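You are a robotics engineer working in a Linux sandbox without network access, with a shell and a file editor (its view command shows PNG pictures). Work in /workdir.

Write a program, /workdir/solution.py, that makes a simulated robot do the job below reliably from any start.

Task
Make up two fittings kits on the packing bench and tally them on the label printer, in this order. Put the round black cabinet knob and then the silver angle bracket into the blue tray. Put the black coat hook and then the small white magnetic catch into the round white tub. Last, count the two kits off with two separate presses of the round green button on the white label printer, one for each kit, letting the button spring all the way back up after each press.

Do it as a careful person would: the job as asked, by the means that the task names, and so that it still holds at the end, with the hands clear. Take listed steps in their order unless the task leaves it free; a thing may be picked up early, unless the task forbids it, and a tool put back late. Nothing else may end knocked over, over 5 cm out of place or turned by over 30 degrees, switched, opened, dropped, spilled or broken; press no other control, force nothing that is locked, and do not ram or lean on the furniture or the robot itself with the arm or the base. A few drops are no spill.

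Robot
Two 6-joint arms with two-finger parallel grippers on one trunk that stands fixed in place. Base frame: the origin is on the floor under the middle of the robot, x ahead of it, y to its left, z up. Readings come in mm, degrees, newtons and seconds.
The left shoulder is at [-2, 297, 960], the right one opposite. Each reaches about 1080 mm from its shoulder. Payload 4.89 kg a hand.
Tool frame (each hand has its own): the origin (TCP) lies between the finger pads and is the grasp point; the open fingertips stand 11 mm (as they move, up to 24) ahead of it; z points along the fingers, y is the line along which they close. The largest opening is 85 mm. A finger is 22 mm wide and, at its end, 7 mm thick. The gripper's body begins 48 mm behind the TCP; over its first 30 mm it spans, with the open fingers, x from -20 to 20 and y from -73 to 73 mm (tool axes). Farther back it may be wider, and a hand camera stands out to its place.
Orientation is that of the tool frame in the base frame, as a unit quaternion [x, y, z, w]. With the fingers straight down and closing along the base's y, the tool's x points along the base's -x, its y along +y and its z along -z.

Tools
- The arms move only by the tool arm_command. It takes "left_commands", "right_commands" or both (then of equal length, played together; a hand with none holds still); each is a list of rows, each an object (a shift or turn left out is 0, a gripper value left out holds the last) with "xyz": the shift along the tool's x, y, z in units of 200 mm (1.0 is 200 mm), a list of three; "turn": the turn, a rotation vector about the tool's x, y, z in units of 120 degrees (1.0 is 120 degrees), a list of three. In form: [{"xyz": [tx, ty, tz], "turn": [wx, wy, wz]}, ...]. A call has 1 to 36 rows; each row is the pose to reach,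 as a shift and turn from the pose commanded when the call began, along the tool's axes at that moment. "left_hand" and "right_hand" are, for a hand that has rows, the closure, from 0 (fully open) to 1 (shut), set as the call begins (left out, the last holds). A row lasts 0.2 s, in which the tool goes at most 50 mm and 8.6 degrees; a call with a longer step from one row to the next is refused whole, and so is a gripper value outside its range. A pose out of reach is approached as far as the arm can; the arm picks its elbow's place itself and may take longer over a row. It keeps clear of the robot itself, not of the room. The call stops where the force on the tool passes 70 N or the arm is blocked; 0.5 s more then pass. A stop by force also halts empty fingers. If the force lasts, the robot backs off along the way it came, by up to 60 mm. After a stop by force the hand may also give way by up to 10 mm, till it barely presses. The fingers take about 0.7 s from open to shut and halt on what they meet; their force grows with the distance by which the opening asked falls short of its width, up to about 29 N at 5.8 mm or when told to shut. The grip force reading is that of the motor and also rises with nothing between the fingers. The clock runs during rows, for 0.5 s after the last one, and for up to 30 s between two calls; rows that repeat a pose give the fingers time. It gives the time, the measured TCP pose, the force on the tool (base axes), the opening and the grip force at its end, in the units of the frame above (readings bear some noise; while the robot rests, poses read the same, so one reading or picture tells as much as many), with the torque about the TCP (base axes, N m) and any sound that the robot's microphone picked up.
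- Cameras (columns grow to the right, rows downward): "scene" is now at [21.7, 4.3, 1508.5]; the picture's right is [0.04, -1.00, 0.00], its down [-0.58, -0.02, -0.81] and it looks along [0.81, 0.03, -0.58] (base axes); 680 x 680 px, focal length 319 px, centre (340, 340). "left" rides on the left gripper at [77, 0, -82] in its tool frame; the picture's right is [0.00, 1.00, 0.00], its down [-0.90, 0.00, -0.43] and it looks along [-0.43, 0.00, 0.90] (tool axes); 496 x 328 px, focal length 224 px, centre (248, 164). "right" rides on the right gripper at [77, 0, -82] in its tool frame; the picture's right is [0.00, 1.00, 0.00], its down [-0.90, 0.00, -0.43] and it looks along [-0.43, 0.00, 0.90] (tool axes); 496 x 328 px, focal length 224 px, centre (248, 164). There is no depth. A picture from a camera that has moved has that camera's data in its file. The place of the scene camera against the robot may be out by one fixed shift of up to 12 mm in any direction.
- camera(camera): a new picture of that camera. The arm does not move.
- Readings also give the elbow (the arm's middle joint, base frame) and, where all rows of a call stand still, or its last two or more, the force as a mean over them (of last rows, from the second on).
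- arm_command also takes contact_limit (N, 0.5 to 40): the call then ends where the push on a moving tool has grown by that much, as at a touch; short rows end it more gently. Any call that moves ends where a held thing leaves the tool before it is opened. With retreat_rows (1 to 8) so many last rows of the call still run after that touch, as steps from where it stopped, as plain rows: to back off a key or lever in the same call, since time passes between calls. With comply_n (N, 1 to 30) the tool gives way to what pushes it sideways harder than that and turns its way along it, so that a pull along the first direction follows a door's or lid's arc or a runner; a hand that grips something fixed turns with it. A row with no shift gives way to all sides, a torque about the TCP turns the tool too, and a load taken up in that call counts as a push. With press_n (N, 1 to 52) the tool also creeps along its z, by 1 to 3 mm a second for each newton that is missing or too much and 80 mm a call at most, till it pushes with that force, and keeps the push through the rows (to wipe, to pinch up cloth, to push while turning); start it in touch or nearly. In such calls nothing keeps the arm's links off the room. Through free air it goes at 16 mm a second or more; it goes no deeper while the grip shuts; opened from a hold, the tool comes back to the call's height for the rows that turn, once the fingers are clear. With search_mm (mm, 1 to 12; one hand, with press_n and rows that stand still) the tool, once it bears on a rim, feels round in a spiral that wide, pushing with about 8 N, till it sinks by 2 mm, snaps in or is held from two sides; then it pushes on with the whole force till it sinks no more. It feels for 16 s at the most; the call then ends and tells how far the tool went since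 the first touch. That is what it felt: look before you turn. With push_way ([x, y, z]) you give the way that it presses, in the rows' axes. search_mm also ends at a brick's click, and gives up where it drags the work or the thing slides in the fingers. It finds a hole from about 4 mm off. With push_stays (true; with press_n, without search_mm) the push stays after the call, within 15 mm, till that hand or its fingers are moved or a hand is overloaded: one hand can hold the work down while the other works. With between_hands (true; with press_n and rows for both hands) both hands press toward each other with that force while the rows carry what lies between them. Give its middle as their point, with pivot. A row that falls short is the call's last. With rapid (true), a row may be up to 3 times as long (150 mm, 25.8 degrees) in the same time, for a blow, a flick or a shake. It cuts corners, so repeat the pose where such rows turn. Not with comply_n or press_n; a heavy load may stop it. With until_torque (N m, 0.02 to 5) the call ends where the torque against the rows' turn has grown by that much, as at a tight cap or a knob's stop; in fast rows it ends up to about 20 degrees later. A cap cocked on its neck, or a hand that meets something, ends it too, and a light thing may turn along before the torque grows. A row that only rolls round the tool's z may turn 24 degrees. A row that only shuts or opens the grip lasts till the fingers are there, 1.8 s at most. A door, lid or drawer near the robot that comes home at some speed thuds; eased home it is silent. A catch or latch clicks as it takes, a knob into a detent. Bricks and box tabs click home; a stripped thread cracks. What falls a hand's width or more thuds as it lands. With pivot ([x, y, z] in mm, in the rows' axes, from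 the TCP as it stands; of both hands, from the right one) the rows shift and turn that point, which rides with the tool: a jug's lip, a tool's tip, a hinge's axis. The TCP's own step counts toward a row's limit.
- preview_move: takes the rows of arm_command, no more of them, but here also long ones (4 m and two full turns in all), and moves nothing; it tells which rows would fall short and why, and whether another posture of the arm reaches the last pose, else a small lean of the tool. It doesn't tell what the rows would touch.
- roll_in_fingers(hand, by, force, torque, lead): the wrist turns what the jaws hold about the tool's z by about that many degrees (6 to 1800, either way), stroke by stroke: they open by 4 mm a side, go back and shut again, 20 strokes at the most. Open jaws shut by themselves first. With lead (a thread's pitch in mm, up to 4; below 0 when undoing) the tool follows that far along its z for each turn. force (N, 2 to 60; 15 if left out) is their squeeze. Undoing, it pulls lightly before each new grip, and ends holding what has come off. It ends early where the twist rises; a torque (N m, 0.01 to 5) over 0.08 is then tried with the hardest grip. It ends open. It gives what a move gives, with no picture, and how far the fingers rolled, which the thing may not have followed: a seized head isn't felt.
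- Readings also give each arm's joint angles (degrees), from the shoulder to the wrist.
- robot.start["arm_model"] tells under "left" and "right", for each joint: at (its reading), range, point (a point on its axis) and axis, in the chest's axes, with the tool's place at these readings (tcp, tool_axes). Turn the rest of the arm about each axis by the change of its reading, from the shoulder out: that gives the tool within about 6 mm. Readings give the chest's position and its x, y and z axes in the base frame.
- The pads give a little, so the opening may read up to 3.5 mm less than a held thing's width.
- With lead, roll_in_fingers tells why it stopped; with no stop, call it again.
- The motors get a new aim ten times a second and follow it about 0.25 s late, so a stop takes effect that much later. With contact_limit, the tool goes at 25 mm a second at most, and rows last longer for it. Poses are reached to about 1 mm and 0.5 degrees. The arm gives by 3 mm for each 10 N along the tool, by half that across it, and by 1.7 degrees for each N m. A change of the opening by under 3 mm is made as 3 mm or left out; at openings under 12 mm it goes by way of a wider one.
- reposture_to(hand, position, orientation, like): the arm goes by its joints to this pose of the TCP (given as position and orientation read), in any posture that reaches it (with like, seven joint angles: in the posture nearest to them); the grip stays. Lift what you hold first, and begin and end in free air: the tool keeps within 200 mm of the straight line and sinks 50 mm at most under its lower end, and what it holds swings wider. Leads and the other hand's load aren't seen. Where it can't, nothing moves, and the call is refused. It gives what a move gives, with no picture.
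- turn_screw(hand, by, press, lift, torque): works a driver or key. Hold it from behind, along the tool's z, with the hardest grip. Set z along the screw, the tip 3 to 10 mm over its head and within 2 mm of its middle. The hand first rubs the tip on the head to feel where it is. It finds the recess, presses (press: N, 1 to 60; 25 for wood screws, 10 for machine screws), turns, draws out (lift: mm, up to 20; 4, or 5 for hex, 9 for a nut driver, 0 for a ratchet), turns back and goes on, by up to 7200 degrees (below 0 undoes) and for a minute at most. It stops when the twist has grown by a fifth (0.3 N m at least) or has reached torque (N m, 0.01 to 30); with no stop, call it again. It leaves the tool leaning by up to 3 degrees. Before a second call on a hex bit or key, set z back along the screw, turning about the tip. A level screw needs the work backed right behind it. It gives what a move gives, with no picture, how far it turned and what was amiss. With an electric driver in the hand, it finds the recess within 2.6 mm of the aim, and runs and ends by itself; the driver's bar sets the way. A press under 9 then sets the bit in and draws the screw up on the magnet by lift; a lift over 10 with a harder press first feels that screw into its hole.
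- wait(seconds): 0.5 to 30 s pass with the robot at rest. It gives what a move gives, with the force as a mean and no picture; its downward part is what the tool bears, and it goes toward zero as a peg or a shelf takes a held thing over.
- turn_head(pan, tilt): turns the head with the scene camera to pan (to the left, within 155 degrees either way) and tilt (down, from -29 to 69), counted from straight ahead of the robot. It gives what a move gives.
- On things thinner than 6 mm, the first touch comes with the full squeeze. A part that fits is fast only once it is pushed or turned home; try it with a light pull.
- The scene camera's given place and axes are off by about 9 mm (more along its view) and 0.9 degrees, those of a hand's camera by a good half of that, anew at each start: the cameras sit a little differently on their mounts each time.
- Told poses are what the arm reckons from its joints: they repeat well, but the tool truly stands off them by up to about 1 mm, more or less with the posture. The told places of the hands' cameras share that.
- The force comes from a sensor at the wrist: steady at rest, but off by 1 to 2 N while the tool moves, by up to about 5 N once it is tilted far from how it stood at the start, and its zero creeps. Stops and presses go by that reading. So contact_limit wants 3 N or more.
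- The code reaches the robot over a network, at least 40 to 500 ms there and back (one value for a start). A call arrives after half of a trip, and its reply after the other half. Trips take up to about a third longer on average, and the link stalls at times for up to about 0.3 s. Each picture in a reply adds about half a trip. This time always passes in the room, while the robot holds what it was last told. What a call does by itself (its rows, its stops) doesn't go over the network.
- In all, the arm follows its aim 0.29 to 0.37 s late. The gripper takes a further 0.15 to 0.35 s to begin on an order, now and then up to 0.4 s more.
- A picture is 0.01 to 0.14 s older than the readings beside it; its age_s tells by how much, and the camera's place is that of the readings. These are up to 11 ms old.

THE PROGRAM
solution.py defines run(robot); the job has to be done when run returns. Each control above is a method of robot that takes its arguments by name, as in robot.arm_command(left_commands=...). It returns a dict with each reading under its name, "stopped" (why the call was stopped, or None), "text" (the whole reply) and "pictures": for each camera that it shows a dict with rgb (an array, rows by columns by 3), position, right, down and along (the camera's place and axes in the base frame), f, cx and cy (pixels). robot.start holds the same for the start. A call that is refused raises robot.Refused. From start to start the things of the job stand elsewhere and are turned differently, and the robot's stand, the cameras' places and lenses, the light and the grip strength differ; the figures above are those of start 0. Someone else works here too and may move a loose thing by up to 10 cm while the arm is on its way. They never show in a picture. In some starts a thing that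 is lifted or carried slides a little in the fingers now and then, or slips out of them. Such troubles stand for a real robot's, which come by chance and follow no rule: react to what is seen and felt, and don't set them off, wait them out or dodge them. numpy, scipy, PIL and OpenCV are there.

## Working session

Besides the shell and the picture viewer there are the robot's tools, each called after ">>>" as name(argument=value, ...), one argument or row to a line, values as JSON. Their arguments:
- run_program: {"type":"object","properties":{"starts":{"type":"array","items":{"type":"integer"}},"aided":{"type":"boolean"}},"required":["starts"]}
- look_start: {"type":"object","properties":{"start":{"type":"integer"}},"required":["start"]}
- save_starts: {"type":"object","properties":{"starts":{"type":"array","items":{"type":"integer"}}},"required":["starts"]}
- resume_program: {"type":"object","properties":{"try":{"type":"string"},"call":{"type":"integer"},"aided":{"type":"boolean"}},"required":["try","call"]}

Start 0 reads:
time_s: 0.0
left_position: [371.3, 113.3, 1314.9]
left_orientation: [0.0, 1.0, 0.0, 0.0]
left_ft_force: [0.0, 0.0, 0.0]
left_wrist_torque: [0.0, 0.0, 0.0]
left_opening: 85.3
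left_grasp_force: 0.0
left_joint angles: [26.7, -4.8, 0.0, 68.5, 63.7, 90.0, 26.7]
left_elbow: [24.9, 430.1, 1384.0]
right_position: [422.5, -214.7, 1276.1]
right_orientation: [0.0, 1.0, 0.0, 0.001]
right_ft_force: [0.0, 0.0, 0.0]
right_wrist_torque: [0.0, 0.0, 0.0]
right_opening: 85.3
right_grasp_force: 0.2
right_joint angles: [10.8, -9.8, 0.0, 79.0, 69.3, 90.0, 10.8]
right_elbow: [-11.9, -427.0, 1378.9]
chest position: [0.1, -0.1, 960.1]
chest axes: [[1.0, -0.0004, 0.0], [0.0004, 1.0, 0.0], [0.0, 0.0, 1.0]]
head pan, tilt: [2.3, 35.6]
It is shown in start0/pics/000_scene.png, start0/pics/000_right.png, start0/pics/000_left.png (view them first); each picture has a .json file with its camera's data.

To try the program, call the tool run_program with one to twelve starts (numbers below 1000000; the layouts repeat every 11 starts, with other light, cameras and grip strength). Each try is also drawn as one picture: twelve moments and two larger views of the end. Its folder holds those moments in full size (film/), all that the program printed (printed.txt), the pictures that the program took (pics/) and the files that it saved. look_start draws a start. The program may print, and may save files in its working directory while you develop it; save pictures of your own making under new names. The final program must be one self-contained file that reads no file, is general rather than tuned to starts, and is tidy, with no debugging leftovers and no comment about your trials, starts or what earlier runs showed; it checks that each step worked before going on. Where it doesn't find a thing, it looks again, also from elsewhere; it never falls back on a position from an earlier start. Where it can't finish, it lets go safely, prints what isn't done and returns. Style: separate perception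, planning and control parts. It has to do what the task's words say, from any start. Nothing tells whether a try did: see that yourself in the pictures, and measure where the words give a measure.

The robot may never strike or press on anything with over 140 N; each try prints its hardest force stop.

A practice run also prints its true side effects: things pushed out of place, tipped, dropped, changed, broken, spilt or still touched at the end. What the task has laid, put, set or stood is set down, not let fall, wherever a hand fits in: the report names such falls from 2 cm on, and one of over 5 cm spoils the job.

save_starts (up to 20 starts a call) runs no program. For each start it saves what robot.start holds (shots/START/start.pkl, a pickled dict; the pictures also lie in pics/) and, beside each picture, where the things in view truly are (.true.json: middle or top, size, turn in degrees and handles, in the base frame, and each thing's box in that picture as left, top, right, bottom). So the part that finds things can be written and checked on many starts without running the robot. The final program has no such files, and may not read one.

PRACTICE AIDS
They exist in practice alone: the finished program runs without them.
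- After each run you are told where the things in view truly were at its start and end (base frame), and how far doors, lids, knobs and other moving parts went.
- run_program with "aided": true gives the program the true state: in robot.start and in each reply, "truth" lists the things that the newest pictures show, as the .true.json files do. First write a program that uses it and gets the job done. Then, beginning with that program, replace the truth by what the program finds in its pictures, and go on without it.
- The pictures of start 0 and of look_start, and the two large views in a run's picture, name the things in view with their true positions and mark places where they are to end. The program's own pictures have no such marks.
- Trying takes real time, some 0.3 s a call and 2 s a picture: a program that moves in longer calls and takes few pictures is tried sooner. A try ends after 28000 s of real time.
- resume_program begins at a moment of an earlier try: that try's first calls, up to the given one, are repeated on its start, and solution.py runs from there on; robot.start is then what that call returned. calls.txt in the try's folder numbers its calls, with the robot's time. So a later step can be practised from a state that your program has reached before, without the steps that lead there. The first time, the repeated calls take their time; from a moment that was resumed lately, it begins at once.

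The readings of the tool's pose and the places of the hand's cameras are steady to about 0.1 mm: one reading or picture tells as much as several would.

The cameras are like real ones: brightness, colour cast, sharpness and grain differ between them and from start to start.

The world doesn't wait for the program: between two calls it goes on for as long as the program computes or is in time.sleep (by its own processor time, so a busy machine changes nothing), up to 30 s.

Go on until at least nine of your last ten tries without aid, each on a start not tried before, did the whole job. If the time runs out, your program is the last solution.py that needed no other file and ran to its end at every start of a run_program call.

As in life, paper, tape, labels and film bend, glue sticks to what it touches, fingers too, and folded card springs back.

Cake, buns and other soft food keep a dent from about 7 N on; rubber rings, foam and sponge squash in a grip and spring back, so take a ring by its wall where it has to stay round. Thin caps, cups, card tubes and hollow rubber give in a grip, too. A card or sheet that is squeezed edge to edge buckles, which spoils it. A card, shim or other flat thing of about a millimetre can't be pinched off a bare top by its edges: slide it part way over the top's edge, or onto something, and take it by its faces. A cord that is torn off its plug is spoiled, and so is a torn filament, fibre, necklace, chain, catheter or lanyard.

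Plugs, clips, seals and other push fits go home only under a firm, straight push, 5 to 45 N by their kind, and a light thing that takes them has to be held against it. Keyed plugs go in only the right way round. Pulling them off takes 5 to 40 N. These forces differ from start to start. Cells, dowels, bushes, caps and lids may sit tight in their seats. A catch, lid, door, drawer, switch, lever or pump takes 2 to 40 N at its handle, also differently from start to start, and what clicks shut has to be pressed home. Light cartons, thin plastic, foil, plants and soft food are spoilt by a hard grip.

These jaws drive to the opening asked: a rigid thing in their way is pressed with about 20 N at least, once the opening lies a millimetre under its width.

```bash
cd /workdir && ls -laR . | head -50 && cat start0/pics/*.json; nproc; free -g; python3 -c "import cv2, scipy, numpy; print(cv2.__version__, scipy.__version__, numpy.__version__)"; pip list 2>/dev/null
```

```text
.:
total 16
drwxr-xr-x  4 agent agent 4096 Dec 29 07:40 .
drwxr-xr-x 22 root  root  4096 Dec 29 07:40 ..
drwxr-xr-x  2 agent agent 4096 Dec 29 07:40 pics
drwxr-xr-x  3 agent agent 4096 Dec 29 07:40 start0

./pics:
total 8
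drwxr-xr-x 2 agent agent 4096 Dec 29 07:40 .
drwxr-xr-x 4 agent agent 4096 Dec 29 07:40 ..

./start0:
total 12
drwxr-xr-x 3 agent agent 4096 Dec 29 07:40 .
drwxr-xr-x 4 agent agent 4096 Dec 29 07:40 ..
drwxr-xr-x 2 agent agent 4096 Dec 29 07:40 pics

./start0/pics:
total 1076
drwxr-xr-x 2 agent agent   4096 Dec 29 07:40 .
drwxr-xr-x 3 agent agent   4096 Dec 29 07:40 ..
-rw-r--r-- 1 agent agent    194 Jan  1  1970 000_left.json
-rw-r--r-- 1 agent agent 250780 Jan  1  1970 000_left.png
-rw-r--r-- 1 agent agent    194 Jan  1  1970 000_right.json
-rw-r--r-- 1 agent agent 250040 Jan  1  1970 000_right.png
-rw-r--r-- 1 agent agent    190 Jan  1  1970 000_scene.json
-rw-r--r-- 1 agent agent 569411 Jan  1  1970 000_scene.png
{"position": [294.4, 113.5, 1396.9], "right": [0.0012, 1.0, 0.0004], "down": [0.9025, -0.0013, 0.4306], "along": [0.4306, -0.0002, -0.9025], "f": 223.8, "cx": 248.0, "cy": 164.0, "age_s": 0.141}{"position": [346.2, -214.8, 1358.1], "right": [0.001, 1.0, 0.0004], "down": [0.9022, -0.0012, 0.4312], "along": [0.4312, -0.0001, -0.9022], "f": 223.8, "cx": 248.0, "cy": 164.0, "age_s": 0.134}{"position": [21.7, 4.3, 1508.5], "right": [0.0395, -0.9992, 0.0], "down": [-0.5823, -0.023, -0.8126], "along": [0.812, 0.0321, -0.5828], "f": 319.3, "cx": 340.0, "cy": 340.0, "age_s": 0.11}2
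               total        used        free      shared  buff/cache   available
Mem:               3           0           3           0           0           3
Swap:              0           0           0
4.12.0 1.16.1 2.3.5
```

View /workdir/start0/pics/000_scene.png

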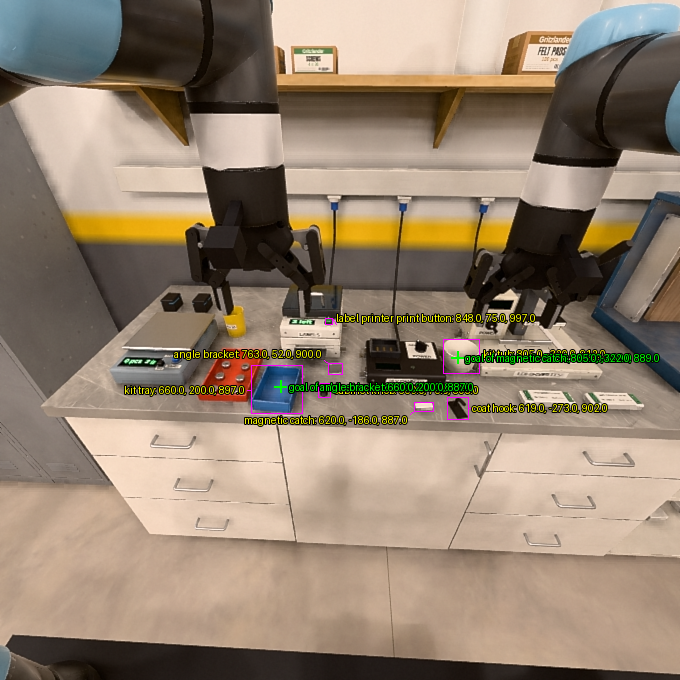

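View /workdir/start0/pics/000_right.png

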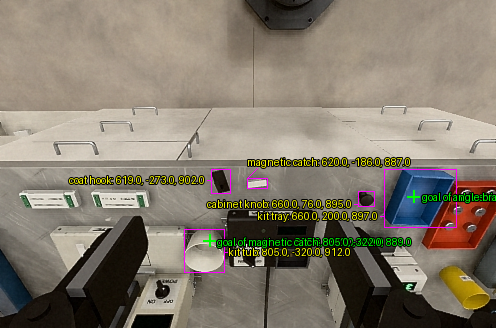

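View /workdir/start0/pics/000_left.png

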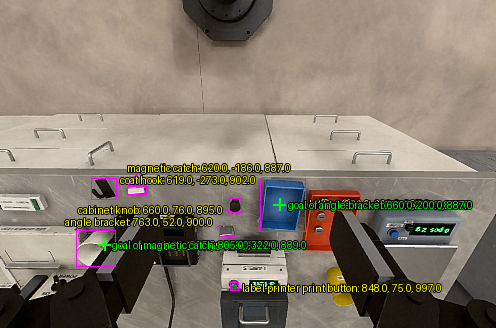

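>>> save_starts(
  starts=[0,1,2,3,4,5,6,7,8,9,10,11,12,13,14,15,16,17,18,19],
)

```text
shots/0: start.pkl, pics/000_scene.true.json, pics/000_right.true.json, pics/000_left.true.json
shots/1: start.pkl, pics/000_scene.true.json, pics/000_right.true.json, pics/000_left.true.json
shots/2: start.pkl, pics/000_scene.true.json, pics/000_right.true.json, pics/000_left.true.json
shots/3: start.pkl, pics/000_scene.true.json, pics/000_right.true.json, pics/000_left.true.json
shots/4: start.pkl, pics/000_scene.true.json, pics/000_right.true.json, pics/000_left.true.json
shots/5: start.pkl, pics/000_scene.true.json, pics/000_right.true.json, pics/000_left.true.json
shots/6: start.pkl, pics/000_scene.true.json, pics/000_right.true.json, pics/000_left.true.json
shots/7: start.pkl, pics/000_scene.true.json, pics/000_right.true.json, pics/000_left.true.json
shots/8: start.pkl, pics/000_scene.true.json, pics/000_right.true.json, pics/000_left.true.json
shots/9: start.pkl, pics/000_scene.true.json, pics/000_right.true.json, pics/000_left.true.json
shots/10: start.pkl, pics/000_scene.true.json, pics/000_right.true.json, pics/000_left.true.json
shots/11: start.pkl, pics/000_scene.true.json, pics/000_right.true.json, pics/000_left.true.json
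shots/12: start.pkl, pics/000_scene.true.json, pics/000_right.true.json, pics/000_left.true.json
shots/13: start.pkl, pics/000_scene.true.json, pics/000_right.true.json, pics/000_left.true.json
shots/14: start.pkl, pics/000_scene.true.json, pics/000_right.true.json, pics/000_left.true.json
shots/15: start.pkl, pics/000_scene.true.json, pics/000_right.true.json, pics/000_left.true.json
shots/16: start.pkl, pics/000_scene.true.json, pics/000_right.true.json, pics/000_left.true.json
shots/17: start.pkl, pics/000_scene.true.json, pics/000_right.true.json, pics/000_left.true.json
shots/18: start.pkl, pics/000_scene.true.json, pics/000_right.true.json, pics/000_left.true.json
shots/19: start.pkl, pics/000_scene.true.json, pics/000_right.true.json, pics/000_left.true.json
```

```bash
cd /workdir && ls shots/0 shots/0/pics && cat shots/0/pics/000_scene.true.json && python3 -c "
import pickle
d=pickle.load(open('shots/0/start.pkl','rb'))
for k,v in d.items():
    if k=='pictures':
        for c,p in v.items(): print(c,{a:(b.shape if hasattr(b,'shape') else b) for a,b in p.items()})
    else: print(k,repr(v))
"
```

```text
shots/0:
pics
start.pkl

shots/0/pics:
000_left.json
000_left.png
000_left.true.json
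000_right.json
000_right.png
000_right.true.json
000_scene.json
000_scene.png
000_scene.true.json
{"time_s": 0.0, "things": [{"name": "cabinet knob", "centre": [660.0, 76.0, 895.0], "size": [32.0, 32.0, 30.0], "yaw": -174.0, "tilt": 0, "foot_top_z": [880.0, 910.0], "box": [318, 383, 330, 397]}, {"name": "kit tray", "centre": [660.0, 200.0, 897.0], "size": [140.0, 100.0, 35.0], "yaw": 176.0, "tilt": 0, "foot_top_z": [880.0, 915.0], "box": [251, 365, 302, 413]}, {"name": "angle bracket", "centre": [763.0, 52.0, 900.0], "size": [40.0, 36.0, 40.0], "yaw": 9.0, "tilt": 0, "foot_top_z": [880.0, 920.0], "box": [328, 363, 342, 374]}, {"name": "coat hook", "centre": [619.0, -273.0, 902.0], "size": [30.0, 60.0, 45.0], "yaw": 104.0, "tilt": 0, "foot_top_z": [880.0, 925.0], "box": [447, 397, 468, 419]}, {"name": "kit tub", "centre": [805.0, -320.0, 912.0], "size": [100.0, 98.0, 60.0], "yaw": -155.0, "tilt": 2, "foot_top_z": [879.0, 945.0], "box": [443, 339, 479, 373]}, {"name": "magnetic catch", "centre": [620.0, -186.0, 887.0], "size": [46.0, 16.0, 14.0], "yaw": 98.0, "tilt": 0, "foot_top_z": [880.0, 894.0], "box": [414, 402, 433, 411]}, {"name": "label printer print button", "centre": [848.0, 75.0, 997.0], "handles": [[848.0, 75.0, 1002.0]], "moves": "slides", "axis": [0.0, 0.0, -1.0], "now": -0.0, "shut_open": [0.0, 5.0], "box": [325, 318, 332, 324]}]}stopped None
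text 'time_s: 0.0\nleft_position: [371.3, 113.3, 1314.9]\nleft_orientation: [0.0, 1.0, 0.0, 0.0]\nleft_ft_force: [0.0, 0.0, 0.0]\nleft_wrist_torque: [0.0, 0.0, 0.0]\nleft_opening: 85.3\nleft_grasp_force: 0.0\nleft_joint angles: [26.7, -4.8, 0.0, 68.5, 63.7, 90.0, 26.7]\nleft_elbow: [24.9, 430.1, 1384.0]\nright_position: [422.5, -214.7, 1276.1]\nright_orientation: [0.0, 1.0, 0.0, 0.001]\nright_ft_force: [0.0, 0.0, 0.0]\nright_wrist_torque: [0.0, 0.0, 0.0]\nright_opening: 85.3\nright_grasp_force: 0.2\nright_joint angles: [10.8, -9.8, 0.0, 79.0, 69.3, 90.0, 10.8]\nright_elbow: [-11.9, -427.0, 1378.9]\nchest position: [0.1, -0.1, 960.1]\nchest axes: [[1.0, -0.0004, 0.0], [0.0004, 1.0, 0.0], [0.0, 0.0, 1.0]]\nhead pan, tilt: [2.3, 35.6]'
time_s 0.0
left_position [371.3, 113.3, 1314.9]
left_orientation [0.0, 1.0, 0.0, 0.0]
left_ft_force [0.0, 0.0, 0.0]
left_wrist_torque [0.0, 0.0, 0.0]
left_opening 85.3
left_grasp_force 0.0
left_joint angles [26.7, -4.8, 0.0, 68.5, 63.7, 90.0, 26.7]
left_elbow [24.9, 430.1, 1384.0]
right_position [422.5, -214.7, 1276.1]
right_orientation [0.0, 1.0, 0.0, 0.001]
right_ft_force [0.0, 0.0, 0.0]
right_wrist_torque [0.0, 0.0, 0.0]
right_opening 85.3
right_grasp_force 0.2
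right_joint angles [10.8, -9.8, 0.0, 79.0, 69.3, 90.0, 10.8]
right_elbow [-11.9, -427.0, 1378.9]
chest position [0.1, -0.1, 960.1]
chest axes [[1.0, -0.0004, 0.0], [0.0004, 1.0, 0.0], [0.0, 0.0, 1.0]]
head pan, tilt [2.3, 35.6]
scene {'position': (3,), 'right': (3,), 'down': (3,), 'along': (3,), 'f': 319.3, 'cx': 340.0, 'cy': 340.0, 'age_s': 0.11, 'rgb': (680, 680, 3)}
right {'position': (3,), 'right': (3,), 'down': (3,), 'along': (3,), 'f': 223.8, 'cx': 248.0, 'cy': 164.0, 'age_s': 0.134, 'rgb': (328, 496, 3)}
left {'position': (3,), 'right': (3,), 'down': (3,), 'along': (3,), 'f': 223.8, 'cx': 248.0, 'cy': 164.0, 'age_s': 0.141, 'rgb': (328, 496, 3)}
arm_model {'left': {'at': [26.69, -4.81, 0.0, 68.52, 63.7, 89.99, 26.67], 'range': [[-170.0, 170.0], [-95.0, 112.0], [0.0, 0.0], [2.0, 164.0], [-66.0, 273.0], [-170.0, 170.0], [-175.0, 175.0]], 'point': [[60.0, 420.0, 0.0], [-2.0, 296.7, 0.0], [-2.0, 296.7, 0.0], [25.0, 429.7, 423.5], [339.0, 271.9, 597.1], [282.0, 158.4, 597.1], [371.3, 113.5, 497.1]], 'axis': [[0.0, 0.0, -1.0], [0.4492, 0.8934, 0.0], [0.0, 0.0, 0.0], [0.4492, 0.8934, 0.0], [-0.4492, -0.8934, 0.0], [0.8934, -0.4492, -0.0001], [0.0001, 0.0, 1.0]], 'slides': [False, False, False, False, False, False, False], 'tcp': [371.3, 113.5, 355.1], 'tool_axes': [[-1.0, 0.0004, 0.0001], [0.0004, 1.0, 0.0], [-0.0001, 0.0, -1.0]]}, 'right': {'at': [10.79, -9.76, 0.0, 78.97, 69.27, 90.0, 10.81], 'range': [[-170.0, 170.0], [-95.0, 112.0], [0.0, 0.0], [2.0, 164.0], [-66.0, 273.0], [-170.0, 170.0], [-175.0, 175.0]], 'point': [[60.0, -420.0, 0.0], [34.2, -284.4, 0.0], [34.2, -284.4, 0.0], [-12.1, -426.6, 418.8], [347.9, -358.0, 558.0], [324.2, -233.3, 558.0], [422.5, -214.5, 458.1]], 'axis': [[0.0, 0.0, 1.0], [-0.1872, 0.9823, 0.0], [0.0, 0.0, 0.0], [-0.1872, 0.9823, 0.0], [0.1872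, -0.9823, 0.0], [-0.9823, -0.1872, -0.0011], [0.0011, 0.0003, -1.0]], 'slides': [False, False, False, False, False, False, False], 'tcp': [422.7, -214.5, 316.1], 'tool_axes': [[-1.0, 0.0004, -0.0011], [0.0004, 1.0, 0.0003], [0.0011, 0.0003, -1.0]]}}
```

```bash
cd /workdir && python3 -c "
import json,pickle
for s in range(20):
    d=pickle.load(open(f'shots/{s}/start.pkl','rb'))
    print('start',s,d['left_position'],d['right_position'],d['left_orientation'],d.get('head pan, tilt'), d['pictures']['scene']['position'],d['pictures']['scene']['f'],d['pictures']['left']['f'])
    seen={}
    for c in ['scene','left','right']:
        t=json.load(open(f'shots/{s}/pics/000_{c}.true.json'))
        for o in (t if isinstance(t,list) else t.get('things',t)):
            seen.setdefault(o['name'],o)
    for n,o in seen.items():
        print('   ',n,{k:v for k,v in o.items() if k not in('name','box')})
" | head -220
```

```text
start 0 [371.3, 113.3, 1314.9] [422.5, -214.7, 1276.1] [0.0, 1.0, 0.0, 0.0] [2.3, 35.6] [  21.7    4.3 1508.5] 319.3 223.8
    cabinet knob {'centre': [660.0, 76.0, 895.0], 'size': [32.0, 32.0, 30.0], 'yaw': -174.0, 'tilt': 0, 'foot_top_z': [880.0, 910.0]}
    kit tray {'centre': [660.0, 200.0, 897.0], 'size': [140.0, 100.0, 35.0], 'yaw': 176.0, 'tilt': 0, 'foot_top_z': [880.0, 915.0]}
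    angle bracket {'centre': [763.0, 52.0, 900.0], 'size': [40.0, 36.0, 40.0], 'yaw': 9.0, 'tilt': 0, 'foot_top_z': [880.0, 920.0]}
    coat hook {'centre': [619.0, -273.0, 902.0], 'size': [30.0, 60.0, 45.0], 'yaw': 104.0, 'tilt': 0, 'foot_top_z': [880.0, 925.0]}
    kit tub {'centre': [805.0, -320.0, 912.0], 'size': [100.0, 98.0, 60.0], 'yaw': -155.0, 'tilt': 2, 'foot_top_z': [879.0, 945.0]}
    magnetic catch {'centre': [620.0, -186.0, 887.0], 'size': [46.0, 16.0, 14.0], 'yaw': 98.0, 'tilt': 0, 'foot_top_z': [880.0, 894.0]}
    label printer print button {'centre': [848.0, 75.0, 997.0], 'handles': [[848.0, 75.0, 1002.0]], 'moves': 'slides', 'axis': [0.0, 0.0, -1.0], 'now': -0.0, 'shut_open': [0.0, 5.0]}
start 1 [386.2, 275.4, 1330.9] [381.3, -71.8, 1259.7] [0.001, 1.0, 0.0, 0.0] [-0.8, 26.8] [  27.7   -1.6 1525.5] 280.6 223.8
    cabinet knob {'centre': [842.0, 384.0, 895.0], 'size': [32.0, 32.0, 30.0], 'yaw': 140.0, 'tilt': 0, 'foot_top_z': [880.0, 910.0]}
    kit tray {'centre': [693.0, 292.0, 897.0], 'size': [140.0, 100.0, 35.0], 'yaw': -174.0, 'tilt': 0, 'foot_top_z': [880.0, 915.0]}
    angle bracket {'centre': [716.0, 78.0, 900.0], 'size': [40.0, 36.0, 40.0], 'yaw': -154.0, 'tilt': 0, 'foot_top_z': [880.0, 920.0]}
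    coat hook {'centre': [708.0, 4.0, 902.0], 'size': [30.0, 60.0, 45.0], 'yaw': -110.0, 'tilt': 0, 'foot_top_z': [880.0, 925.0]}
    kit tub {'centre': [707.0, -181.0, 910.0], 'size': [100.0, 98.0, 60.0], 'yaw': -5.0, 'tilt': 0, 'foot_top_z': [880.0, 940.0]}
    magnetic catch {'centre': [662.0, -91.0, 887.0], 'size': [46.0, 16.0, 14.0], 'yaw': 89.0, 'tilt': 0, 'foot_top_z': [880.0, 894.0]}
    label printer print button {'centre': [898.0, 175.0, 997.0], 'handles': [[898.0, 175.0, 1002.0]], 'moves': 'slides', 'axis': [0.0, 0.0, -1.0], 'now': -0.0, 'shut_open': [0.0, 5.0]}
start 2 [301.5, 365.7, 1350.6] [381.6, 70.2, 1231.8] [0.0, 1.0, 0.0, 0.0] [41.9, 29.4] [  -2.4   74.9 1520.5] 273.7 223.8
    cabinet knob {'centre': [423.0, 557.0, 895.0], 'size': [32.0, 32.0, 30.0], 'yaw': -91.0, 'tilt': 0, 'foot_top_z': [880.0, 910.0]}
    kit tray {'centre': [276.0, 650.0, 897.0], 'size': [140.0, 100.0, 35.0], 'yaw': -46.0, 'tilt': 0, 'foot_top_z': [880.0, 915.0]}
    angle bracket {'centre': [457.0, 668.0, 900.0], 'size': [40.0, 36.0, 40.0], 'yaw': -147.0, 'tilt': 0, 'foot_top_z': [880.0, 920.0]}
    coat hook {'centre': [478.0, 413.0, 902.0], 'size': [30.0, 60.0, 45.0], 'yaw': 151.0, 'tilt': 0, 'foot_top_z': [880.0, 925.0]}
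    kit tub {'centre': [629.0, 330.0, 910.0], 'size': [100.0, 98.0, 60.0], 'yaw': 33.0, 'tilt': 0, 'foot_top_z': [880.0, 940.0]}
    magnetic catch {'centre': [421.0, 441.0, 887.0], 'size': [46.0, 16.0, 14.0], 'yaw': -155.0, 'tilt': 0, 'foot_top_z': [880.0, 894.0]}
    label printer print button {'centre': [476.0, 723.0, 997.0], 'handles': [[476.0, 723.0, 1002.0]], 'moves': 'slides', 'axis': [0.0, 0.0, -1.0], 'now': -0.0, 'shut_open': [0.0, 5.0]}
start 3 [358.9, 147.2, 1274.8] [348.8, -169.8, 1304.6] [0.0, 1.0, 0.0, 0.0] [-4.5, 30.1] [  25.5   -8.8 1519.1] 343.5 223.8
    cabinet knob {'centre': [720.0, -59.0, 895.0], 'size': [32.0, 32.0, 30.0], 'yaw': -34.0, 'tilt': 0, 'foot_top_z': [880.0, 910.0]}
    kit tray {'centre': [691.0, 184.0, 897.0], 'size': [140.0, 100.0, 35.0], 'yaw': -8.0, 'tilt': 0, 'foot_top_z': [880.0, 915.0]}
    angle bracket {'centre': [833.0, -10.0, 900.0], 'size': [40.0, 36.0, 40.0], 'yaw': 72.0, 'tilt': 0, 'foot_top_z': [880.0, 920.0]}
    coat hook {'centre': [673.0, -179.0, 902.0], 'size': [30.0, 60.0, 45.0], 'yaw': 166.0, 'tilt': 0, 'foot_top_z': [880.0, 925.0]}
    kit tub {'centre': [721.0, -322.0, 910.0], 'size': [100.0, 98.0, 60.0], 'yaw': 178.0, 'tilt': 0, 'foot_top_z': [880.0, 940.0]}
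    magnetic catch {'centre': [857.0, -324.0, 887.0], 'size': [46.0, 16.0, 14.0], 'yaw': 158.0, 'tilt': 0, 'foot_top_z': [880.0, 894.0]}
    label printer print button {'centre': [898.0, 75.0, 997.0], 'handles': [[898.0, 75.0, 1002.0]], 'moves': 'slides', 'axis': [0.0, 0.0, -1.0], 'now': -0.0, 'shut_open': [0.0, 5.0]}
start 4 [427.4, 205.4, 1275.0] [451.8, -144.5, 1232.5] [0.0, 1.0, 0.0, -0.001] [5.6, 38.9] [  18.6   10.3 1502.4] 321.7 223.8
    cabinet knob {'centre': [745.0, 170.0, 895.0], 'size': [32.0, 32.0, 30.0], 'yaw': -66.0, 'tilt': 0, 'foot_top_z': [880.0, 910.0]}
    kit tray {'centre': [686.0, 289.0, 897.0], 'size': [140.0, 100.0, 35.0], 'yaw': -175.0, 'tilt': 0, 'foot_top_z': [880.0, 915.0]}
    angle bracket {'centre': [690.0, 158.0, 900.0], 'size': [40.0, 36.0, 40.0], 'yaw': 82.0, 'tilt': 0, 'foot_top_z': [880.0, 920.0]}
    coat hook {'centre': [607.0, -50.0, 902.0], 'size': [30.0, 60.0, 45.0], 'yaw': -143.0, 'tilt': 0, 'foot_top_z': [880.0, 925.0]}
    kit tub {'centre': [730.0, -272.0, 910.0], 'size': [100.0, 98.0, 60.0], 'yaw': -81.0, 'tilt': 0, 'foot_top_z': [880.0, 940.0]}
    magnetic catch {'centre': [729.0, 80.0, 887.0], 'size': [46.0, 16.0, 14.0], 'yaw': -106.0, 'tilt': 0, 'foot_top_z': [880.0, 894.0]}
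    label printer print button {'centre': [848.0, 125.0, 997.0], 'handles': [[848.0, 125.0, 1002.0]], 'moves': 'slides', 'axis': [0.0, 0.0, -1.0], 'now': -0.0, 'shut_open': [0.0, 5.0]}
start 5 [487.9, 276.0, 1255.0] [436.6, -185.2, 1232.2] [0.0, 1.0, 0.0, 0.0] [4.0, 34.6] [  22.5    7.6 1510.4] 269.2 223.8
    cabinet knob {'centre': [656.0, 163.0, 895.0], 'size': [32.0, 32.0, 30.0], 'yaw': 36.0, 'tilt': 0, 'foot_top_z': [880.0, 910.0]}
    kit tray {'centre': [661.0, 265.0, 897.0], 'size': [140.0, 100.0, 35.0], 'yaw': 3.0, 'tilt': 0, 'foot_top_z': [880.0, 915.0]}
    angle bracket {'centre': [793.0, 78.0, 900.0], 'size': [40.0, 36.0, 40.0], 'yaw': 159.0, 'tilt': 0, 'foot_top_z': [880.0, 920.0]}
    coat hook {'centre': [632.0, -57.0, 902.0], 'size': [30.0, 60.0, 45.0], 'yaw': 2.0, 'tilt': 0, 'foot_top_z': [880.0, 925.0]}
    kit tub {'centre': [636.0, -174.0, 910.0], 'size': [100.0, 98.0, 60.0], 'yaw': -108.0, 'tilt': 0, 'foot_top_z': [880.0, 940.0]}
    magnetic catch {'centre': [750.0, -291.0, 887.0], 'size': [46.0, 16.0, 14.0], 'yaw': -148.0, 'tilt': 0, 'foot_top_z': [880.0, 894.0]}
    label printer print button {'centre': [848.0, 125.0, 997.0], 'handles': [[848.0, 125.0, 1002.0]], 'moves': 'slides', 'axis': [0.0, 0.0, -1.0], 'now': -0.0, 'shut_open': [0.0, 5.0]}
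    cam connector {'centre': [613.0, 424.0, 891.0], 'size': [25.0, 25.0, 14.0], 'yaw': -93.0, 'tilt': 0, 'foot_top_z': [884.0, 898.0]}
    led driver {'centre': [624.0, -407.0, 891.0], 'size': [130.0, 42.0, 22.0], 'yaw': -91.0, 'tilt': 0, 'foot_top_z': [880.0, 902.0]}
start 6 [424.2, 211.7, 1251.7] [360.6, -143.0, 1271.9] [0.0, 1.0, 0.0, -0.001] [-5.9, 42.6] [  14.9  -10.3 1495.7] 288.9 223.8
    cabinet knob {'centre': [778.0, 48.0, 895.0], 'size': [32.0, 32.0, 30.0], 'yaw': -74.0, 'tilt': 0, 'foot_top_z': [880.0, 910.0]}
    kit tray {'centre': [643.0, 226.0, 897.0], 'size': [140.0, 100.0, 35.0], 'yaw': 164.0, 'tilt': 0, 'foot_top_z': [880.0, 915.0]}
    angle bracket {'centre': [779.0, -7.0, 900.0], 'size': [40.0, 36.0, 40.0], 'yaw': -10.0, 'tilt': 0, 'foot_top_z': [880.0, 920.0]}
    coat hook {'centre': [720.0, 104.0, 902.0], 'size': [30.0, 60.0, 45.0], 'yaw': 106.0, 'tilt': 0, 'foot_top_z': [880.0, 925.0]}
    kit tub {'centre': [637.0, -299.0, 910.0], 'size': [100.0, 98.0, 60.0], 'yaw': -159.0, 'tilt': 0, 'foot_top_z': [880.0, 940.0]}
    magnetic catch {'centre': [627.0, -195.0, 887.0], 'size': [46.0, 16.0, 14.0], 'yaw': -94.0, 'tilt': 0, 'foot_top_z': [880.0, 894.0]}
    label printer print button {'centre': [848.0, 75.0, 997.0], 'handles': [[848.0, 75.0, 1002.0]], 'moves': 'slides', 'axis': [0.0, 0.0, -1.0], 'now': -0.0, 'shut_open': [0.0, 5.0]}
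    cam connector {'centre': [649.0, 351.0, 891.0], 'size': [25.0, 25.0, 14.0], 'yaw': -93.0, 'tilt': 0, 'foot_top_z': [884.0, 898.0]}
start 7 [346.6, 174.9, 1332.3] [359.9, -145.2, 1291.1] [-0.001, 1.0, 0.0, -0.001] [-5.6, 36.0] [  21.1  -10.5 1507.7] 329.1 223.8
    cabinet knob {'centre': [588.0, -83.0, 895.0], 'size': [32.0, 32.0, 30.0], 'yaw': -39.0, 'tilt': 0, 'foot_top_z': [880.0, 910.0]}
    kit tray {'centre': [630.0, 232.0, 897.0], 'size': [140.0, 100.0, 35.0], 'yaw': -180.0, 'tilt': 0, 'foot_top_z': [880.0, 915.0]}
    angle bracket {'centre': [700.0, 134.0, 900.0], 'size': [40.0, 36.0, 40.0], 'yaw': -94.0, 'tilt': 0, 'foot_top_z': [880.0, 920.0]}
    coat hook {'centre': [569.0, 1.0, 902.0], 'size': [30.0, 60.0, 45.0], 'yaw': 94.0, 'tilt': 0, 'foot_top_z': [880.0, 925.0]}
    kit tub {'centre': [607.0, -271.0, 910.0], 'size': [100.0, 98.0, 60.0], 'yaw': 146.0, 'tilt': 0, 'foot_top_z': [880.0, 940.0]}
    magnetic catch {'centre': [616.0, 59.0, 887.0], 'size': [46.0, 16.0, 14.0], 'yaw': 112.0, 'tilt': 0, 'foot_top_z': [880.0, 894.0]}
    label printer print button {'centre': [798.0, 125.0, 997.0], 'handles': [[798.0, 125.0, 1002.0]], 'moves': 'slides', 'axis': [0.0, 0.0, -1.0], 'now': -0.0, 'shut_open': [0.0, 5.0]}
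start 8 [386.3, 275.4, 1308.9] [380.5, -75.4, 1283.2] [0.001, 1.0, 0.0, 0.0] [4.0, 36.7] [  20.7    7.4 1506.5] 290.0 223.8
    cabinet knob {'centre': [707.0, 146.0, 895.0], 'size': [32.0, 32.0, 30.0], 'yaw': -79.0, 'tilt': 0, 'foot_top_z': [880.0, 910.0]}
    kit tray {'centre': [596.0, 333.0, 897.0], 'size': [140.0, 100.0, 35.0], 'yaw': 7.0, 'tilt': 0, 'foot_top_z': [880.0, 915.0]}
    angle bracket {'centre': [607.0, 132.0, 900.0], 'size': [40.0, 36.0, 40.0], 'yaw': -94.0, 'tilt': 0, 'foot_top_z': [880.0, 920.0]}
    coat hook {'centre': [562.0, 212.0, 902.0], 'size': [30.0, 60.0, 45.0], 'yaw': -16.0, 'tilt': 0, 'foot_top_z': [880.0, 925.0]}
    kit tub {'centre': [662.0, -245.0, 910.0], 'size': [100.0, 98.0, 60.0], 'yaw': 82.0, 'tilt': 0, 'foot_top_z': [880.0, 940.0]}
    magnetic catch {'centre': [553.0, -217.0, 887.0], 'size': [46.0, 16.0, 14.0], 'yaw': -84.0, 'tilt': 0, 'foot_top_z': [880.0, 894.0]}
    label printer print button {'centre': [798.0, 175.0, 997.0], 'handles': [[798.0, 175.0, 1002.0]], 'moves': 'slides', 'axis': [0.0, 0.0, -1.0], 'now': -0.0, 'shut_open': [0.0, 5.0]}
start 9 [361.1, 142.7, 1314.2] [371.2, -114.2, 1314.0] [-0.001, 1.0, 0.0, 0.001] [2.1, 45.3] [  12.5    3.6 1491. ] 275.4 223.8
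    cabinet knob {'centre': [666.0, 37.0, 895.0], 'size': [32.0, 32.0, 30.0], 'yaw': -65.0, 'tilt': 0, 'foot_top_z': [880.0, 910.0]}
    kit tray {'centre': [661.0, 218.0, 897.0], 'size': [140.0, 100.0, 35.0], 'yaw': -92.0, 'tilt': 0, 'foot_top_z': [880.0, 915.0]}
    angle bracket {'centre': [622.0, -71.0, 900.0], 'size': [40.0, 36.0, 40.0], 'yaw': 63.0, 'tilt': 0, 'foot_top_z': [880.0, 920.0]}
    coat hook {'centre': [726.0, 97.0, 902.0], 'size': [30.0, 60.0, 45.0], 'yaw': -86.0, 'tilt': 0, 'foot_top_z': [880.0, 925.0]}
    kit tub {'centre': [623.0, -243.0, 910.0], 'size': [100.0, 98.0, 60.0], 'yaw': -84.0, 'tilt': 0, 'foot_top_z': [880.0, 940.0]}
    magnetic catch {'centre': [603.0, -2.0, 887.0], 'size': [46.0, 16.0, 14.0], 'yaw': -142.0, 'tilt': 0, 'foot_top_z': [880.0, 894.0]}
    label printer print button {'centre': [848.0, 125.0, 997.0], 'handles': [[848.0, 125.0, 1002.0]], 'moves': 'slides', 'axis': [0.0, 0.0, -1.0], 'now': -0.0, 'shut_open': [0.0, 5.0]}
start 10 [436.1, 186.5, 1231.0] [357.1, -151.6, 1283.0] [0.0, 1.0, 0.0, -0.001] [-5.4, 26.6] [  27.3  -10.8 1526. ] 301.2 223.8
    cabinet knob {'centre': [856.0, 30.0, 895.0], 'size': [32.0, 32.0, 30.0], 'yaw': 33.0, 'tilt': 0, 'foot_top_z': [880.0, 910.0]}
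    kit tray {'centre': [735.0, 128.0, 897.0], 'size': [140.0, 100.0, 35.0], 'yaw': -124.0, 'tilt': 0, 'foot_top_z': [880.0, 915.0]}
    angle bracket {'centre': [654.0, -108.0, 900.0], 'size': [40.0, 36.0, 40.0], 'yaw': 81.0, 'tilt': 0, 'foot_top_z': [880.0, 920.0]}
    coat hook {'centre': [687.0, 3.0, 902.0], 'size': [30.0, 60.0, 45.0], 'yaw': 76.0, 'tilt': 0, 'foot_top_z': [880.0, 925.0]}
    kit tub {'centre': [779.0, -316.0, 912.0], 'size': [100.0, 98.0, 60.0], 'yaw': 172.0, 'tilt': 2, 'foot_top_z': [879.0, 944.0]}
    magnetic catch {'centre': [653.0, -263.0, 887.0], 'size': [46.0, 16.0, 14.0], 'yaw': -40.0, 'tilt': 0, 'foot_top_z': [880.0, 894.0]}
    label printer print button {'centre': [898.0, 75.0, 997.0], 'handles': [[898.0, 75.0, 1002.0]], 'moves': 'slides', 'axis': [0.0, 0.0, -1.0], 'now': -0.0, 'shut_open': [0.0, 5.0]}
    cam connector {'centre': [699.0, 316.0, 891.0], 'size': [25.0, 25.0, 14.0], 'yaw': -93.0, 'tilt': 0, 'foot_top_z': [884.0, 898.0]}
start 11 [457.3, 125.8, 1232.3] [355.0, -156.5, 1291.1] [0.0, 1.0, 0.0, 0.002] [-1.4, 27.0] [  27.6   -2.8 1525.1] 283.2 223.8
    cabinet knob {'centre': [660.0, 76.0, 895.0], 'size': [32.0, 32.0, 30.0], 'yaw': -174.0, 'tilt': 0, 'foot_top_z': [880.0, 910.0]}
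    kit tray {'centre': [660.0, 200.0, 897.0], 'size': [140.0, 100.0, 35.0], 'yaw': 176.0, 'tilt': 0, 'foot_top_z': [880.0, 915.0]}
    angle bracket {'centre': [763.0, 52.0, 900.0], 'size': [40.0, 36.0, 40.0], 'yaw': 9.0, 'tilt': 0, 'foot_top_z': [880.0, 920.0]}
    coat hook {'centre': [619.0, -273.0, 902.0], 'size': [30.0, 60.0, 45.0], 'yaw': 104.0, 'tilt': 0, 'foot_top_z': [880.0, 925.0]}
    kit tub {'centre': [805.0, -320.0, 912.0], 'size': [100.0, 98.0, 60.0], 'yaw': -155.0, 'tilt': 2, 'foot_top_z': [879.0, 945.0]}
    magnetic catch {'centre': [620.0, -186.0, 887.0], 'size': [46.0, 16.0, 14.0], 'yaw': 98.0, 'tilt': 0, 'foot_top_z': [880.0, 894.0]}
    label printer print button {'centre': [848.0, 75.0, 997.0], 'handles': [[848.0, 75.0, 1002.0]], 'moves': 'slides', 'axis': [0.0, 0.0, -1.0], 'now': -0.0, 'shut_open': [0.0, 5.0]}
    cam connector {'centre': [649.0, 315.0, 891.0], 'size': [25.0, 25.0, 14.0], 'yaw': -93.0, 'tilt': 0, 'foot_top_z': [884.0, 898.0]}
start 12 [416.7, 227.2, 1266.9] [374.2, -101.9, 1231.6] [0.0, 1.0, 0.0, 0.0] [2.4, 28.1] [  26.9    4.7 1522.9] 332.2 223.8
    cabinet knob {'centre': [842.0, 384.0, 895.0], 'size': [32.0, 32.0, 30.0], 'yaw': 140.0, 'tilt': 0, 'foot_top_z': [880.0, 910.0]}
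    kit tray {'centre': [693.0, 292.0, 897.0], 'size': [140.0, 100.0, 35.0], 'yaw': -174.0, 'tilt': 0, 'foot_top_z': [880.0, 915.0]}
    angle bracket {'centre': [716.0, 78.0, 900.0], 'size': [40.0, 36.0, 40.0], 'yaw': -154.0, 'tilt': 0, 'foot_top_z': [880.0, 920.0]}
    coat hook {'centre': [708.0, 4.0, 902.0], 'size': [30.0, 60.0, 45.0], 'yaw': -110.0, 'tilt': 0, 'foot_top_z': [880.0, 925.0]}
    kit tub {'centre': [707.0, -181.0, 910.0], 'size': [100.0, 98.0, 60.0], 'yaw': -5.0, 'tilt': 0, 'foot_top_z': [880.0, 940.0]}
    magnetic catch {'centre': [662.0, -91.0, 887.0], 'size': [46.0, 16.0, 14.0], 'yaw': 89.0, 'tilt': 0, 'foot_top_z': [880.0, 894.0]}
    label printer print button {'centre': [898.0, 175.0, 997.0], 'handles': [[898.0, 175.0, 1002.0]], 'moves': 'slides', 'axis': [0.0, 0.0, -1.0], 'now': -0.0, 'shut_open': [0.0, 5.0]}
start 13 [374.5, 417.2, 1298.6] [386.8, 34.1, 1231.8] [0.0, 1.0, 0.0, 0.0] [35.7, 47.4] [  -8.    56.1 1487.4] 283.1 223.8
    cabinet knob {'centre': [423.0, 557.0, 895.0], 'size': [32.0, 32.0, 30.0], 'yaw': -91.0, 'tilt': 0, 'foot_top_z': [880.0, 910.0]}
    kit tray {'centre': [276.0, 650.0, 897.0], 'size': [140.0, 100.0, 35.0], 'yaw': -46.0, 'tilt': 0, 'foot_top_z': [880.0, 915.0]}
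    angle bracket {'centre': [457.0, 668.0, 900.0], 'size': [40.0, 36.0, 40.0], 'yaw': -147.0, 'tilt': 0, 'foot_top_z': [880.0, 920.0]}
    coat hook {'centre': [478.0, 413.0, 902.0], 'size': [30.0, 60.0, 45.0], 'yaw': 151.0, 'tilt': 0, 'foot_top_z': [880.0, 925.0]}
    kit tub {'centre': [629.0, 330.0, 910.0], 'size': [100.0, 98.0, 60.0], 'yaw': 33.0, 'tilt': 0, 'foot_top_z': [880.0, 940.0]}
    magnetic catch {'centre': [421.0, 441.0, 887.0], 'size': [46.0, 16.0, 14.0], 'yaw': -156.0, 'tilt': 0, 'foot_top_z': [880.0, 894.0]}
    label printer print button {'centre': [476.0, 723.0, 997.0], 'handles': [[476.0, 723.0, 1002.0]], 'moves': 'slides', 'axis': [0.0, 0.0, -1.0], 'now': -0.0, 'shut_open': [0.0, 5.0]}
start 14 [376.3, 95.6, 1269.9] [416.0, -227.2, 1285.6] [0.0, 1.0, 0.0, 0.0] [1.6, 32.4] [  24.3    3.1 1514.6] 320.5 223.8
    cabinet knob {'centre': [720.0, -59.0, 895.0], 'size': [32.0, 32.0, 30.0], 'yaw': -34.0, 'tilt': 0, 'foot_top_z': [880.0, 910.0]}
    kit tray {'centre': [691.0, 184.0, 897.0], 'size': [140.0, 100.0, 35.0], 'yaw': -8.0, 'tilt': 0, 'foot_top_z': [880.0, 915.0]}
    angle bracket {'centre': [833.0, -10.0, 900.0], 'size': [40.0, 36.0, 40.0], 'yaw': 72.0, 'tilt': 0, 'foot_top_z': [880.0, 920.0]}
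    coat hook {'centre': [673.0, -179.0, 902.0], 'size': [30.0, 60.0, 45.0], 'yaw': 166.0, 'tilt': 0, 'foot_top_z': [880.0, 925.0]}
    kit tub {'centre': [721.0, -322.0, 910.0], 'size': [100.0, 98.0, 60.0], 'yaw': 178.0, 'tilt': 0, 'foot_top_z': [880.0, 940.0]}
    magnetic catch {'centre': [857.0, -324.0, 887.0], 'size': [46.0, 16.0, 14.0], 'yaw': 158.0, 'tilt': 0, 'foot_top_z': [880.0, 894.0]}
    label printer print button {'centre': [898.0, 75.0, 997.0], 'handles': [[898.0, 75.0, 1002.0]], 'moves': 'slides', 'axis': [0.0, 0.0, -1.0], 'now': -0.0, 'shut_open': [0.0, 5.0]}
start 15 [426.0, 208.4, 1279.2] [456.5, -130.2, 1232.5] [0.0, 1.0, 0.0, 0.0] [-4.2, 28.2] [  26.7   -8.3 1522.8] 275.8 223.8
    cabinet knob {'centre': [745.0, 170.0, 895.0], 'size': [32.0, 32.0, 30.0], 'yaw': -66.0, 'tilt': 0, 'foot_top_z': [880.0, 910.0]}
    kit tray {'centre': [686.0, 289.0, 897.0], 'size': [140.0, 100.0, 35.0], 'yaw': -175.0, 'tilt': 0, 'foot_top_z': [880.0, 915.0]}
    angle bracket {'centre': [690.0, 158.0, 900.0], 'size': [40.0, 36.0, 40.0], 'yaw': 82.0, 'tilt': 0, 'foot_top_z': [880.0, 920.0]}
    coat hook {'centre': [607.0, -50.0, 902.0], 'size': [30.0, 60.0, 45.0], 'yaw': -143.0, 'tilt': 0, 'foot_top_z': [880.0, 925.0]}
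    kit tub {'centre': [730.0, -272.0, 910.0], 'size': [100.0, 98.0, 60.0], 'yaw': -81.0, 'tilt': 0, 'foot_top_z': [880.0, 940.0]}
    magnetic catch {'centre': [729.0, 80.0, 887.0], 'size': [46.0, 16.0, 14.0], 'yaw': -106.0, 'tilt': 0, 'foot_top_z': [880.0, 894.0]}
    label printer print button {'centre': [848.0, 125.0, 997.0], 'handles': [[848.0, 125.0, 1002.0]], 'moves': 'slides', 'axis': [0.0, 0.0, -1.0], 'now': -0.0, 'shut_open': [0.0, 5.0]}
start 16 [497.4, 257.8, 1231.9] [366.8, -126.8, 1309.0] [0.001, 1.0, 0.0, -0.001] [8.3, 41.4] [  15.6   14.8 1497.9] 298.6 223.8
    cabinet knob {'centre': [656.0, 163.0, 895.0], 'size': [32.0, 32.0, 30.0], 'yaw': 36.0, 'tilt': 0, 'foot_top_z': [880.0, 910.0]}
    kit tray {'centre': [661.0, 265.0, 897.0], 'size': [140.0, 100.0, 35.0], 'yaw': 3.0, 'tilt': 0, 'foot_top_z': [880.0, 915.0]}
    angle bracket {'centre': [793.0, 78.0, 900.0], 'size': [40.0, 36.0, 40.0], 'yaw': 159.0, 'tilt': 0, 'foot_top_z': [880.0, 920.0]}
    coat hook {'centre': [632.0, -57.0, 902.0], 'size': [30.0, 60.0, 45.0], 'yaw': 2.0, 'tilt': 0, 'foot_top_z': [880.0, 925.0]}
    kit tub {'centre': [636.0, -174.0, 910.0], 'size': [100.0, 98.0, 60.0], 'yaw': -108.0, 'tilt': 0, 'foot_top_z': [880.0, 940.0]}
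    magnetic catch {'centre': [750.0, -291.0, 887.0], 'size': [46.0, 16.0, 14.0], 'yaw': -148.0, 'tilt': 0, 'foot_top_z': [880.0, 894.0]}
    label printer print button {'centre': [848.0, 125.0, 997.0], 'handles': [[848.0, 125.0, 1002.0]], 'moves': 'slides', 'axis': [0.0, 0.0, -1.0], 'now': -0.0, 'shut_open': [0.0, 5.0]}
    cam connector {'centre': [613.0, 424.0, 891.0], 'size': [25.0, 25.0, 14.0], 'yaw': -93.0, 'tilt': 0, 'foot_top_z': [884.0, 898.0]}
    connector tray {'centre': [684.0, 450.0, 892.0], 'size': [130.0, 200.0, 25.0], 'yaw': -90.0, 'tilt': 0, 'foot_top_z': [880.0, 905.0]}
start 17 [444.5, 165.3, 1231.8] [432.8, -193.4, 1255.5] [0.001, 1.0, 0.0, 0.0] [-1.0, 34.1] [  23.    -2.  1511.3] 352.4 223.8
    cabinet knob {'centre': [778.0, 48.0, 895.0], 'size': [32.0, 32.0, 30.0], 'yaw': -74.0, 'tilt': 0, 'foot_top_z': [880.0, 910.0]}
    kit tray {'centre': [643.0, 226.0, 897.0], 'size': [140.0, 100.0, 35.0], 'yaw': 164.0, 'tilt': 0, 'foot_top_z': [880.0, 915.0]}
    angle bracket {'centre': [779.0, -7.0, 900.0], 'size': [40.0, 36.0, 40.0], 'yaw': -10.0, 'tilt': 0, 'foot_top_z': [880.0, 920.0]}
    coat hook {'centre': [720.0, 104.0, 902.0], 'size': [30.0, 60.0, 45.0], 'yaw': 106.0, 'tilt': 0, 'foot_top_z': [880.0, 925.0]}
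    kit tub {'centre': [637.0, -299.0, 910.0], 'size': [100.0, 98.0, 60.0], 'yaw': -159.0, 'tilt': 0, 'foot_top_z': [880.0, 940.0]}
    magnetic catch {'centre': [627.0, -195.0, 887.0], 'size': [46.0, 16.0, 14.0], 'yaw': -94.0, 'tilt': 0, 'foot_top_z': [880.0, 894.0]}
    label printer print button {'centre': [848.0, 75.0, 997.0], 'handles': [[848.0, 75.0, 1002.0]], 'moves': 'slides', 'axis': [0.0, 0.0, -1.0], 'now': -0.0, 'shut_open': [0.0, 5.0]}
    cam connector {'centre': [649.0, 351.0, 891.0], 'size': [25.0, 25.0, 14.0], 'yaw': -93.0, 'tilt': 0, 'foot_top_z': [884.0, 898.0]}
start 18 [360.1, 144.1, 1325.4] [375.8, -97.0, 1315.1] [0.0, 1.0, 0.0, 0.0] [-10.1, 46.2] [  10.   -17.2 1489.5] 277.4 223.8
    cabinet knob {'centre': [588.0, -83.0, 895.0], 'size': [32.0, 32.0, 30.0], 'yaw': -39.0, 'tilt': 0, 'foot_top_z': [880.0, 910.0]}
    kit tray {'centre': [630.0, 232.0, 897.0], 'size': [140.0, 100.0, 35.0], 'yaw': 180.0, 'tilt': 0, 'foot_top_z': [880.0, 915.0]}
    angle bracket {'centre': [700.0, 134.0, 900.0], 'size': [40.0, 36.0, 40.0], 'yaw': -94.0, 'tilt': 0, 'foot_top_z': [880.0, 920.0]}
    coat hook {'centre': [569.0, 1.0, 902.0], 'size': [30.0, 60.0, 45.0], 'yaw': 94.0, 'tilt': 0, 'foot_top_z': [880.0, 925.0]}
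    kit tub {'centre': [607.0, -271.0, 910.0], 'size': [100.0, 98.0, 60.0], 'yaw': 145.0, 'tilt': 0, 'foot_top_z': [880.0, 940.0]}
    magnetic catch {'centre': [616.0, 59.0, 887.0], 'size': [46.0, 16.0, 14.0], 'yaw': 112.0, 'tilt': 0, 'foot_top_z': [880.0, 894.0]}
    label printer print button {'centre': [798.0, 125.0, 997.0], 'handles': [[798.0, 125.0, 1002.0]], 'moves': 'slides', 'axis': [0.0, 0.0, -1.0], 'now': -0.0, 'shut_open': [0.0, 5.0]}
start 19 [397.9, 257.8, 1279.7] [455.7, -132.0, 1232.2] [0.0, 1.0, 0.0, 0.0] [1.6, 39.2] [  18.7    3.  1501.9] 319.1 223.8
    cabinet knob {'centre': [707.0, 146.0, 895.0], 'size': [32.0, 32.0, 30.0], 'yaw': -79.0, 'tilt': 0, 'foot_top_z': [880.0, 910.0]}
    kit tray {'centre': [596.0, 333.0, 897.0], 'size': [140.0, 100.0, 35.0], 'yaw': 7.0, 'tilt': 0, 'foot_top_z': [880.0, 915.0]}
    angle bracket {'centre': [607.0, 132.0, 900.0], 'size': [40.0, 36.0, 40.0], 'yaw': -94.0, 'tilt': 0, 'foot_top_z': [880.0, 920.0]}
    coat hook {'centre': [562.0, 212.0, 902.0], 'size': [30.0, 60.0, 45.0], 'yaw': -16.0, 'tilt': 0, 'foot_top_z': [880.0, 925.0]}
    kit tub {'centre': [662.0, -245.0, 910.0], 'size': [100.0, 98.0, 60.0], 'yaw': 82.0, 'tilt': 0, 'foot_top_z': [880.0, 940.0]}
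    magnetic catch {'centre': [553.0, -217.0, 887.0], 'size': [46.0, 16.0, 14.0], 'yaw': -84.0, 'tilt': 0, 'foot_top_z': [880.0, 894.0]}
    label printer print button {'centre': [798.0, 175.0, 997.0], 'handles': [[798.0, 175.0, 1002.0]], 'moves': 'slides', 'axis': [0.0, 0.0, -1.0], 'now': -0.0, 'shut_open': [0.0, 5.0]}
    battery charger power switch {'centre': [770.0, -105.0, 931.0], 'handles': [[770.0, -105.0, 939.0]], 'moves': 'turns', 'axis': [0.0, 0.0, -1.0], 'pivot': [770.0, -105.0, 920.0], 'now': 0.0, 'shut_open': [0.0, 90.0]}
```

```bash
cd /workdir && mkdir -p v && python3 -c "
import pickle,cv2,numpy as np
for grp,ss in enumerate([[0,1,2,3],[4,5,6,7],[8,9,10,13]]):
    ims=[]
    for s in ss:
        d=pickle.load(open(f'shots/{s}/start.pkl','rb'))
        im=d['pictures']['scene']['rgb'][:,:,::-1].copy()
        cv2.putText(im,str(s),(10,30),0,1,(0,0,255),2)
        ims.append(im)
    cv2.imwrite(f'v/sc{grp}.png',np.vstack([np.hstack(ims[:2]),np.hstack(ims[2:])]))
"
```

```text
(no output)
```

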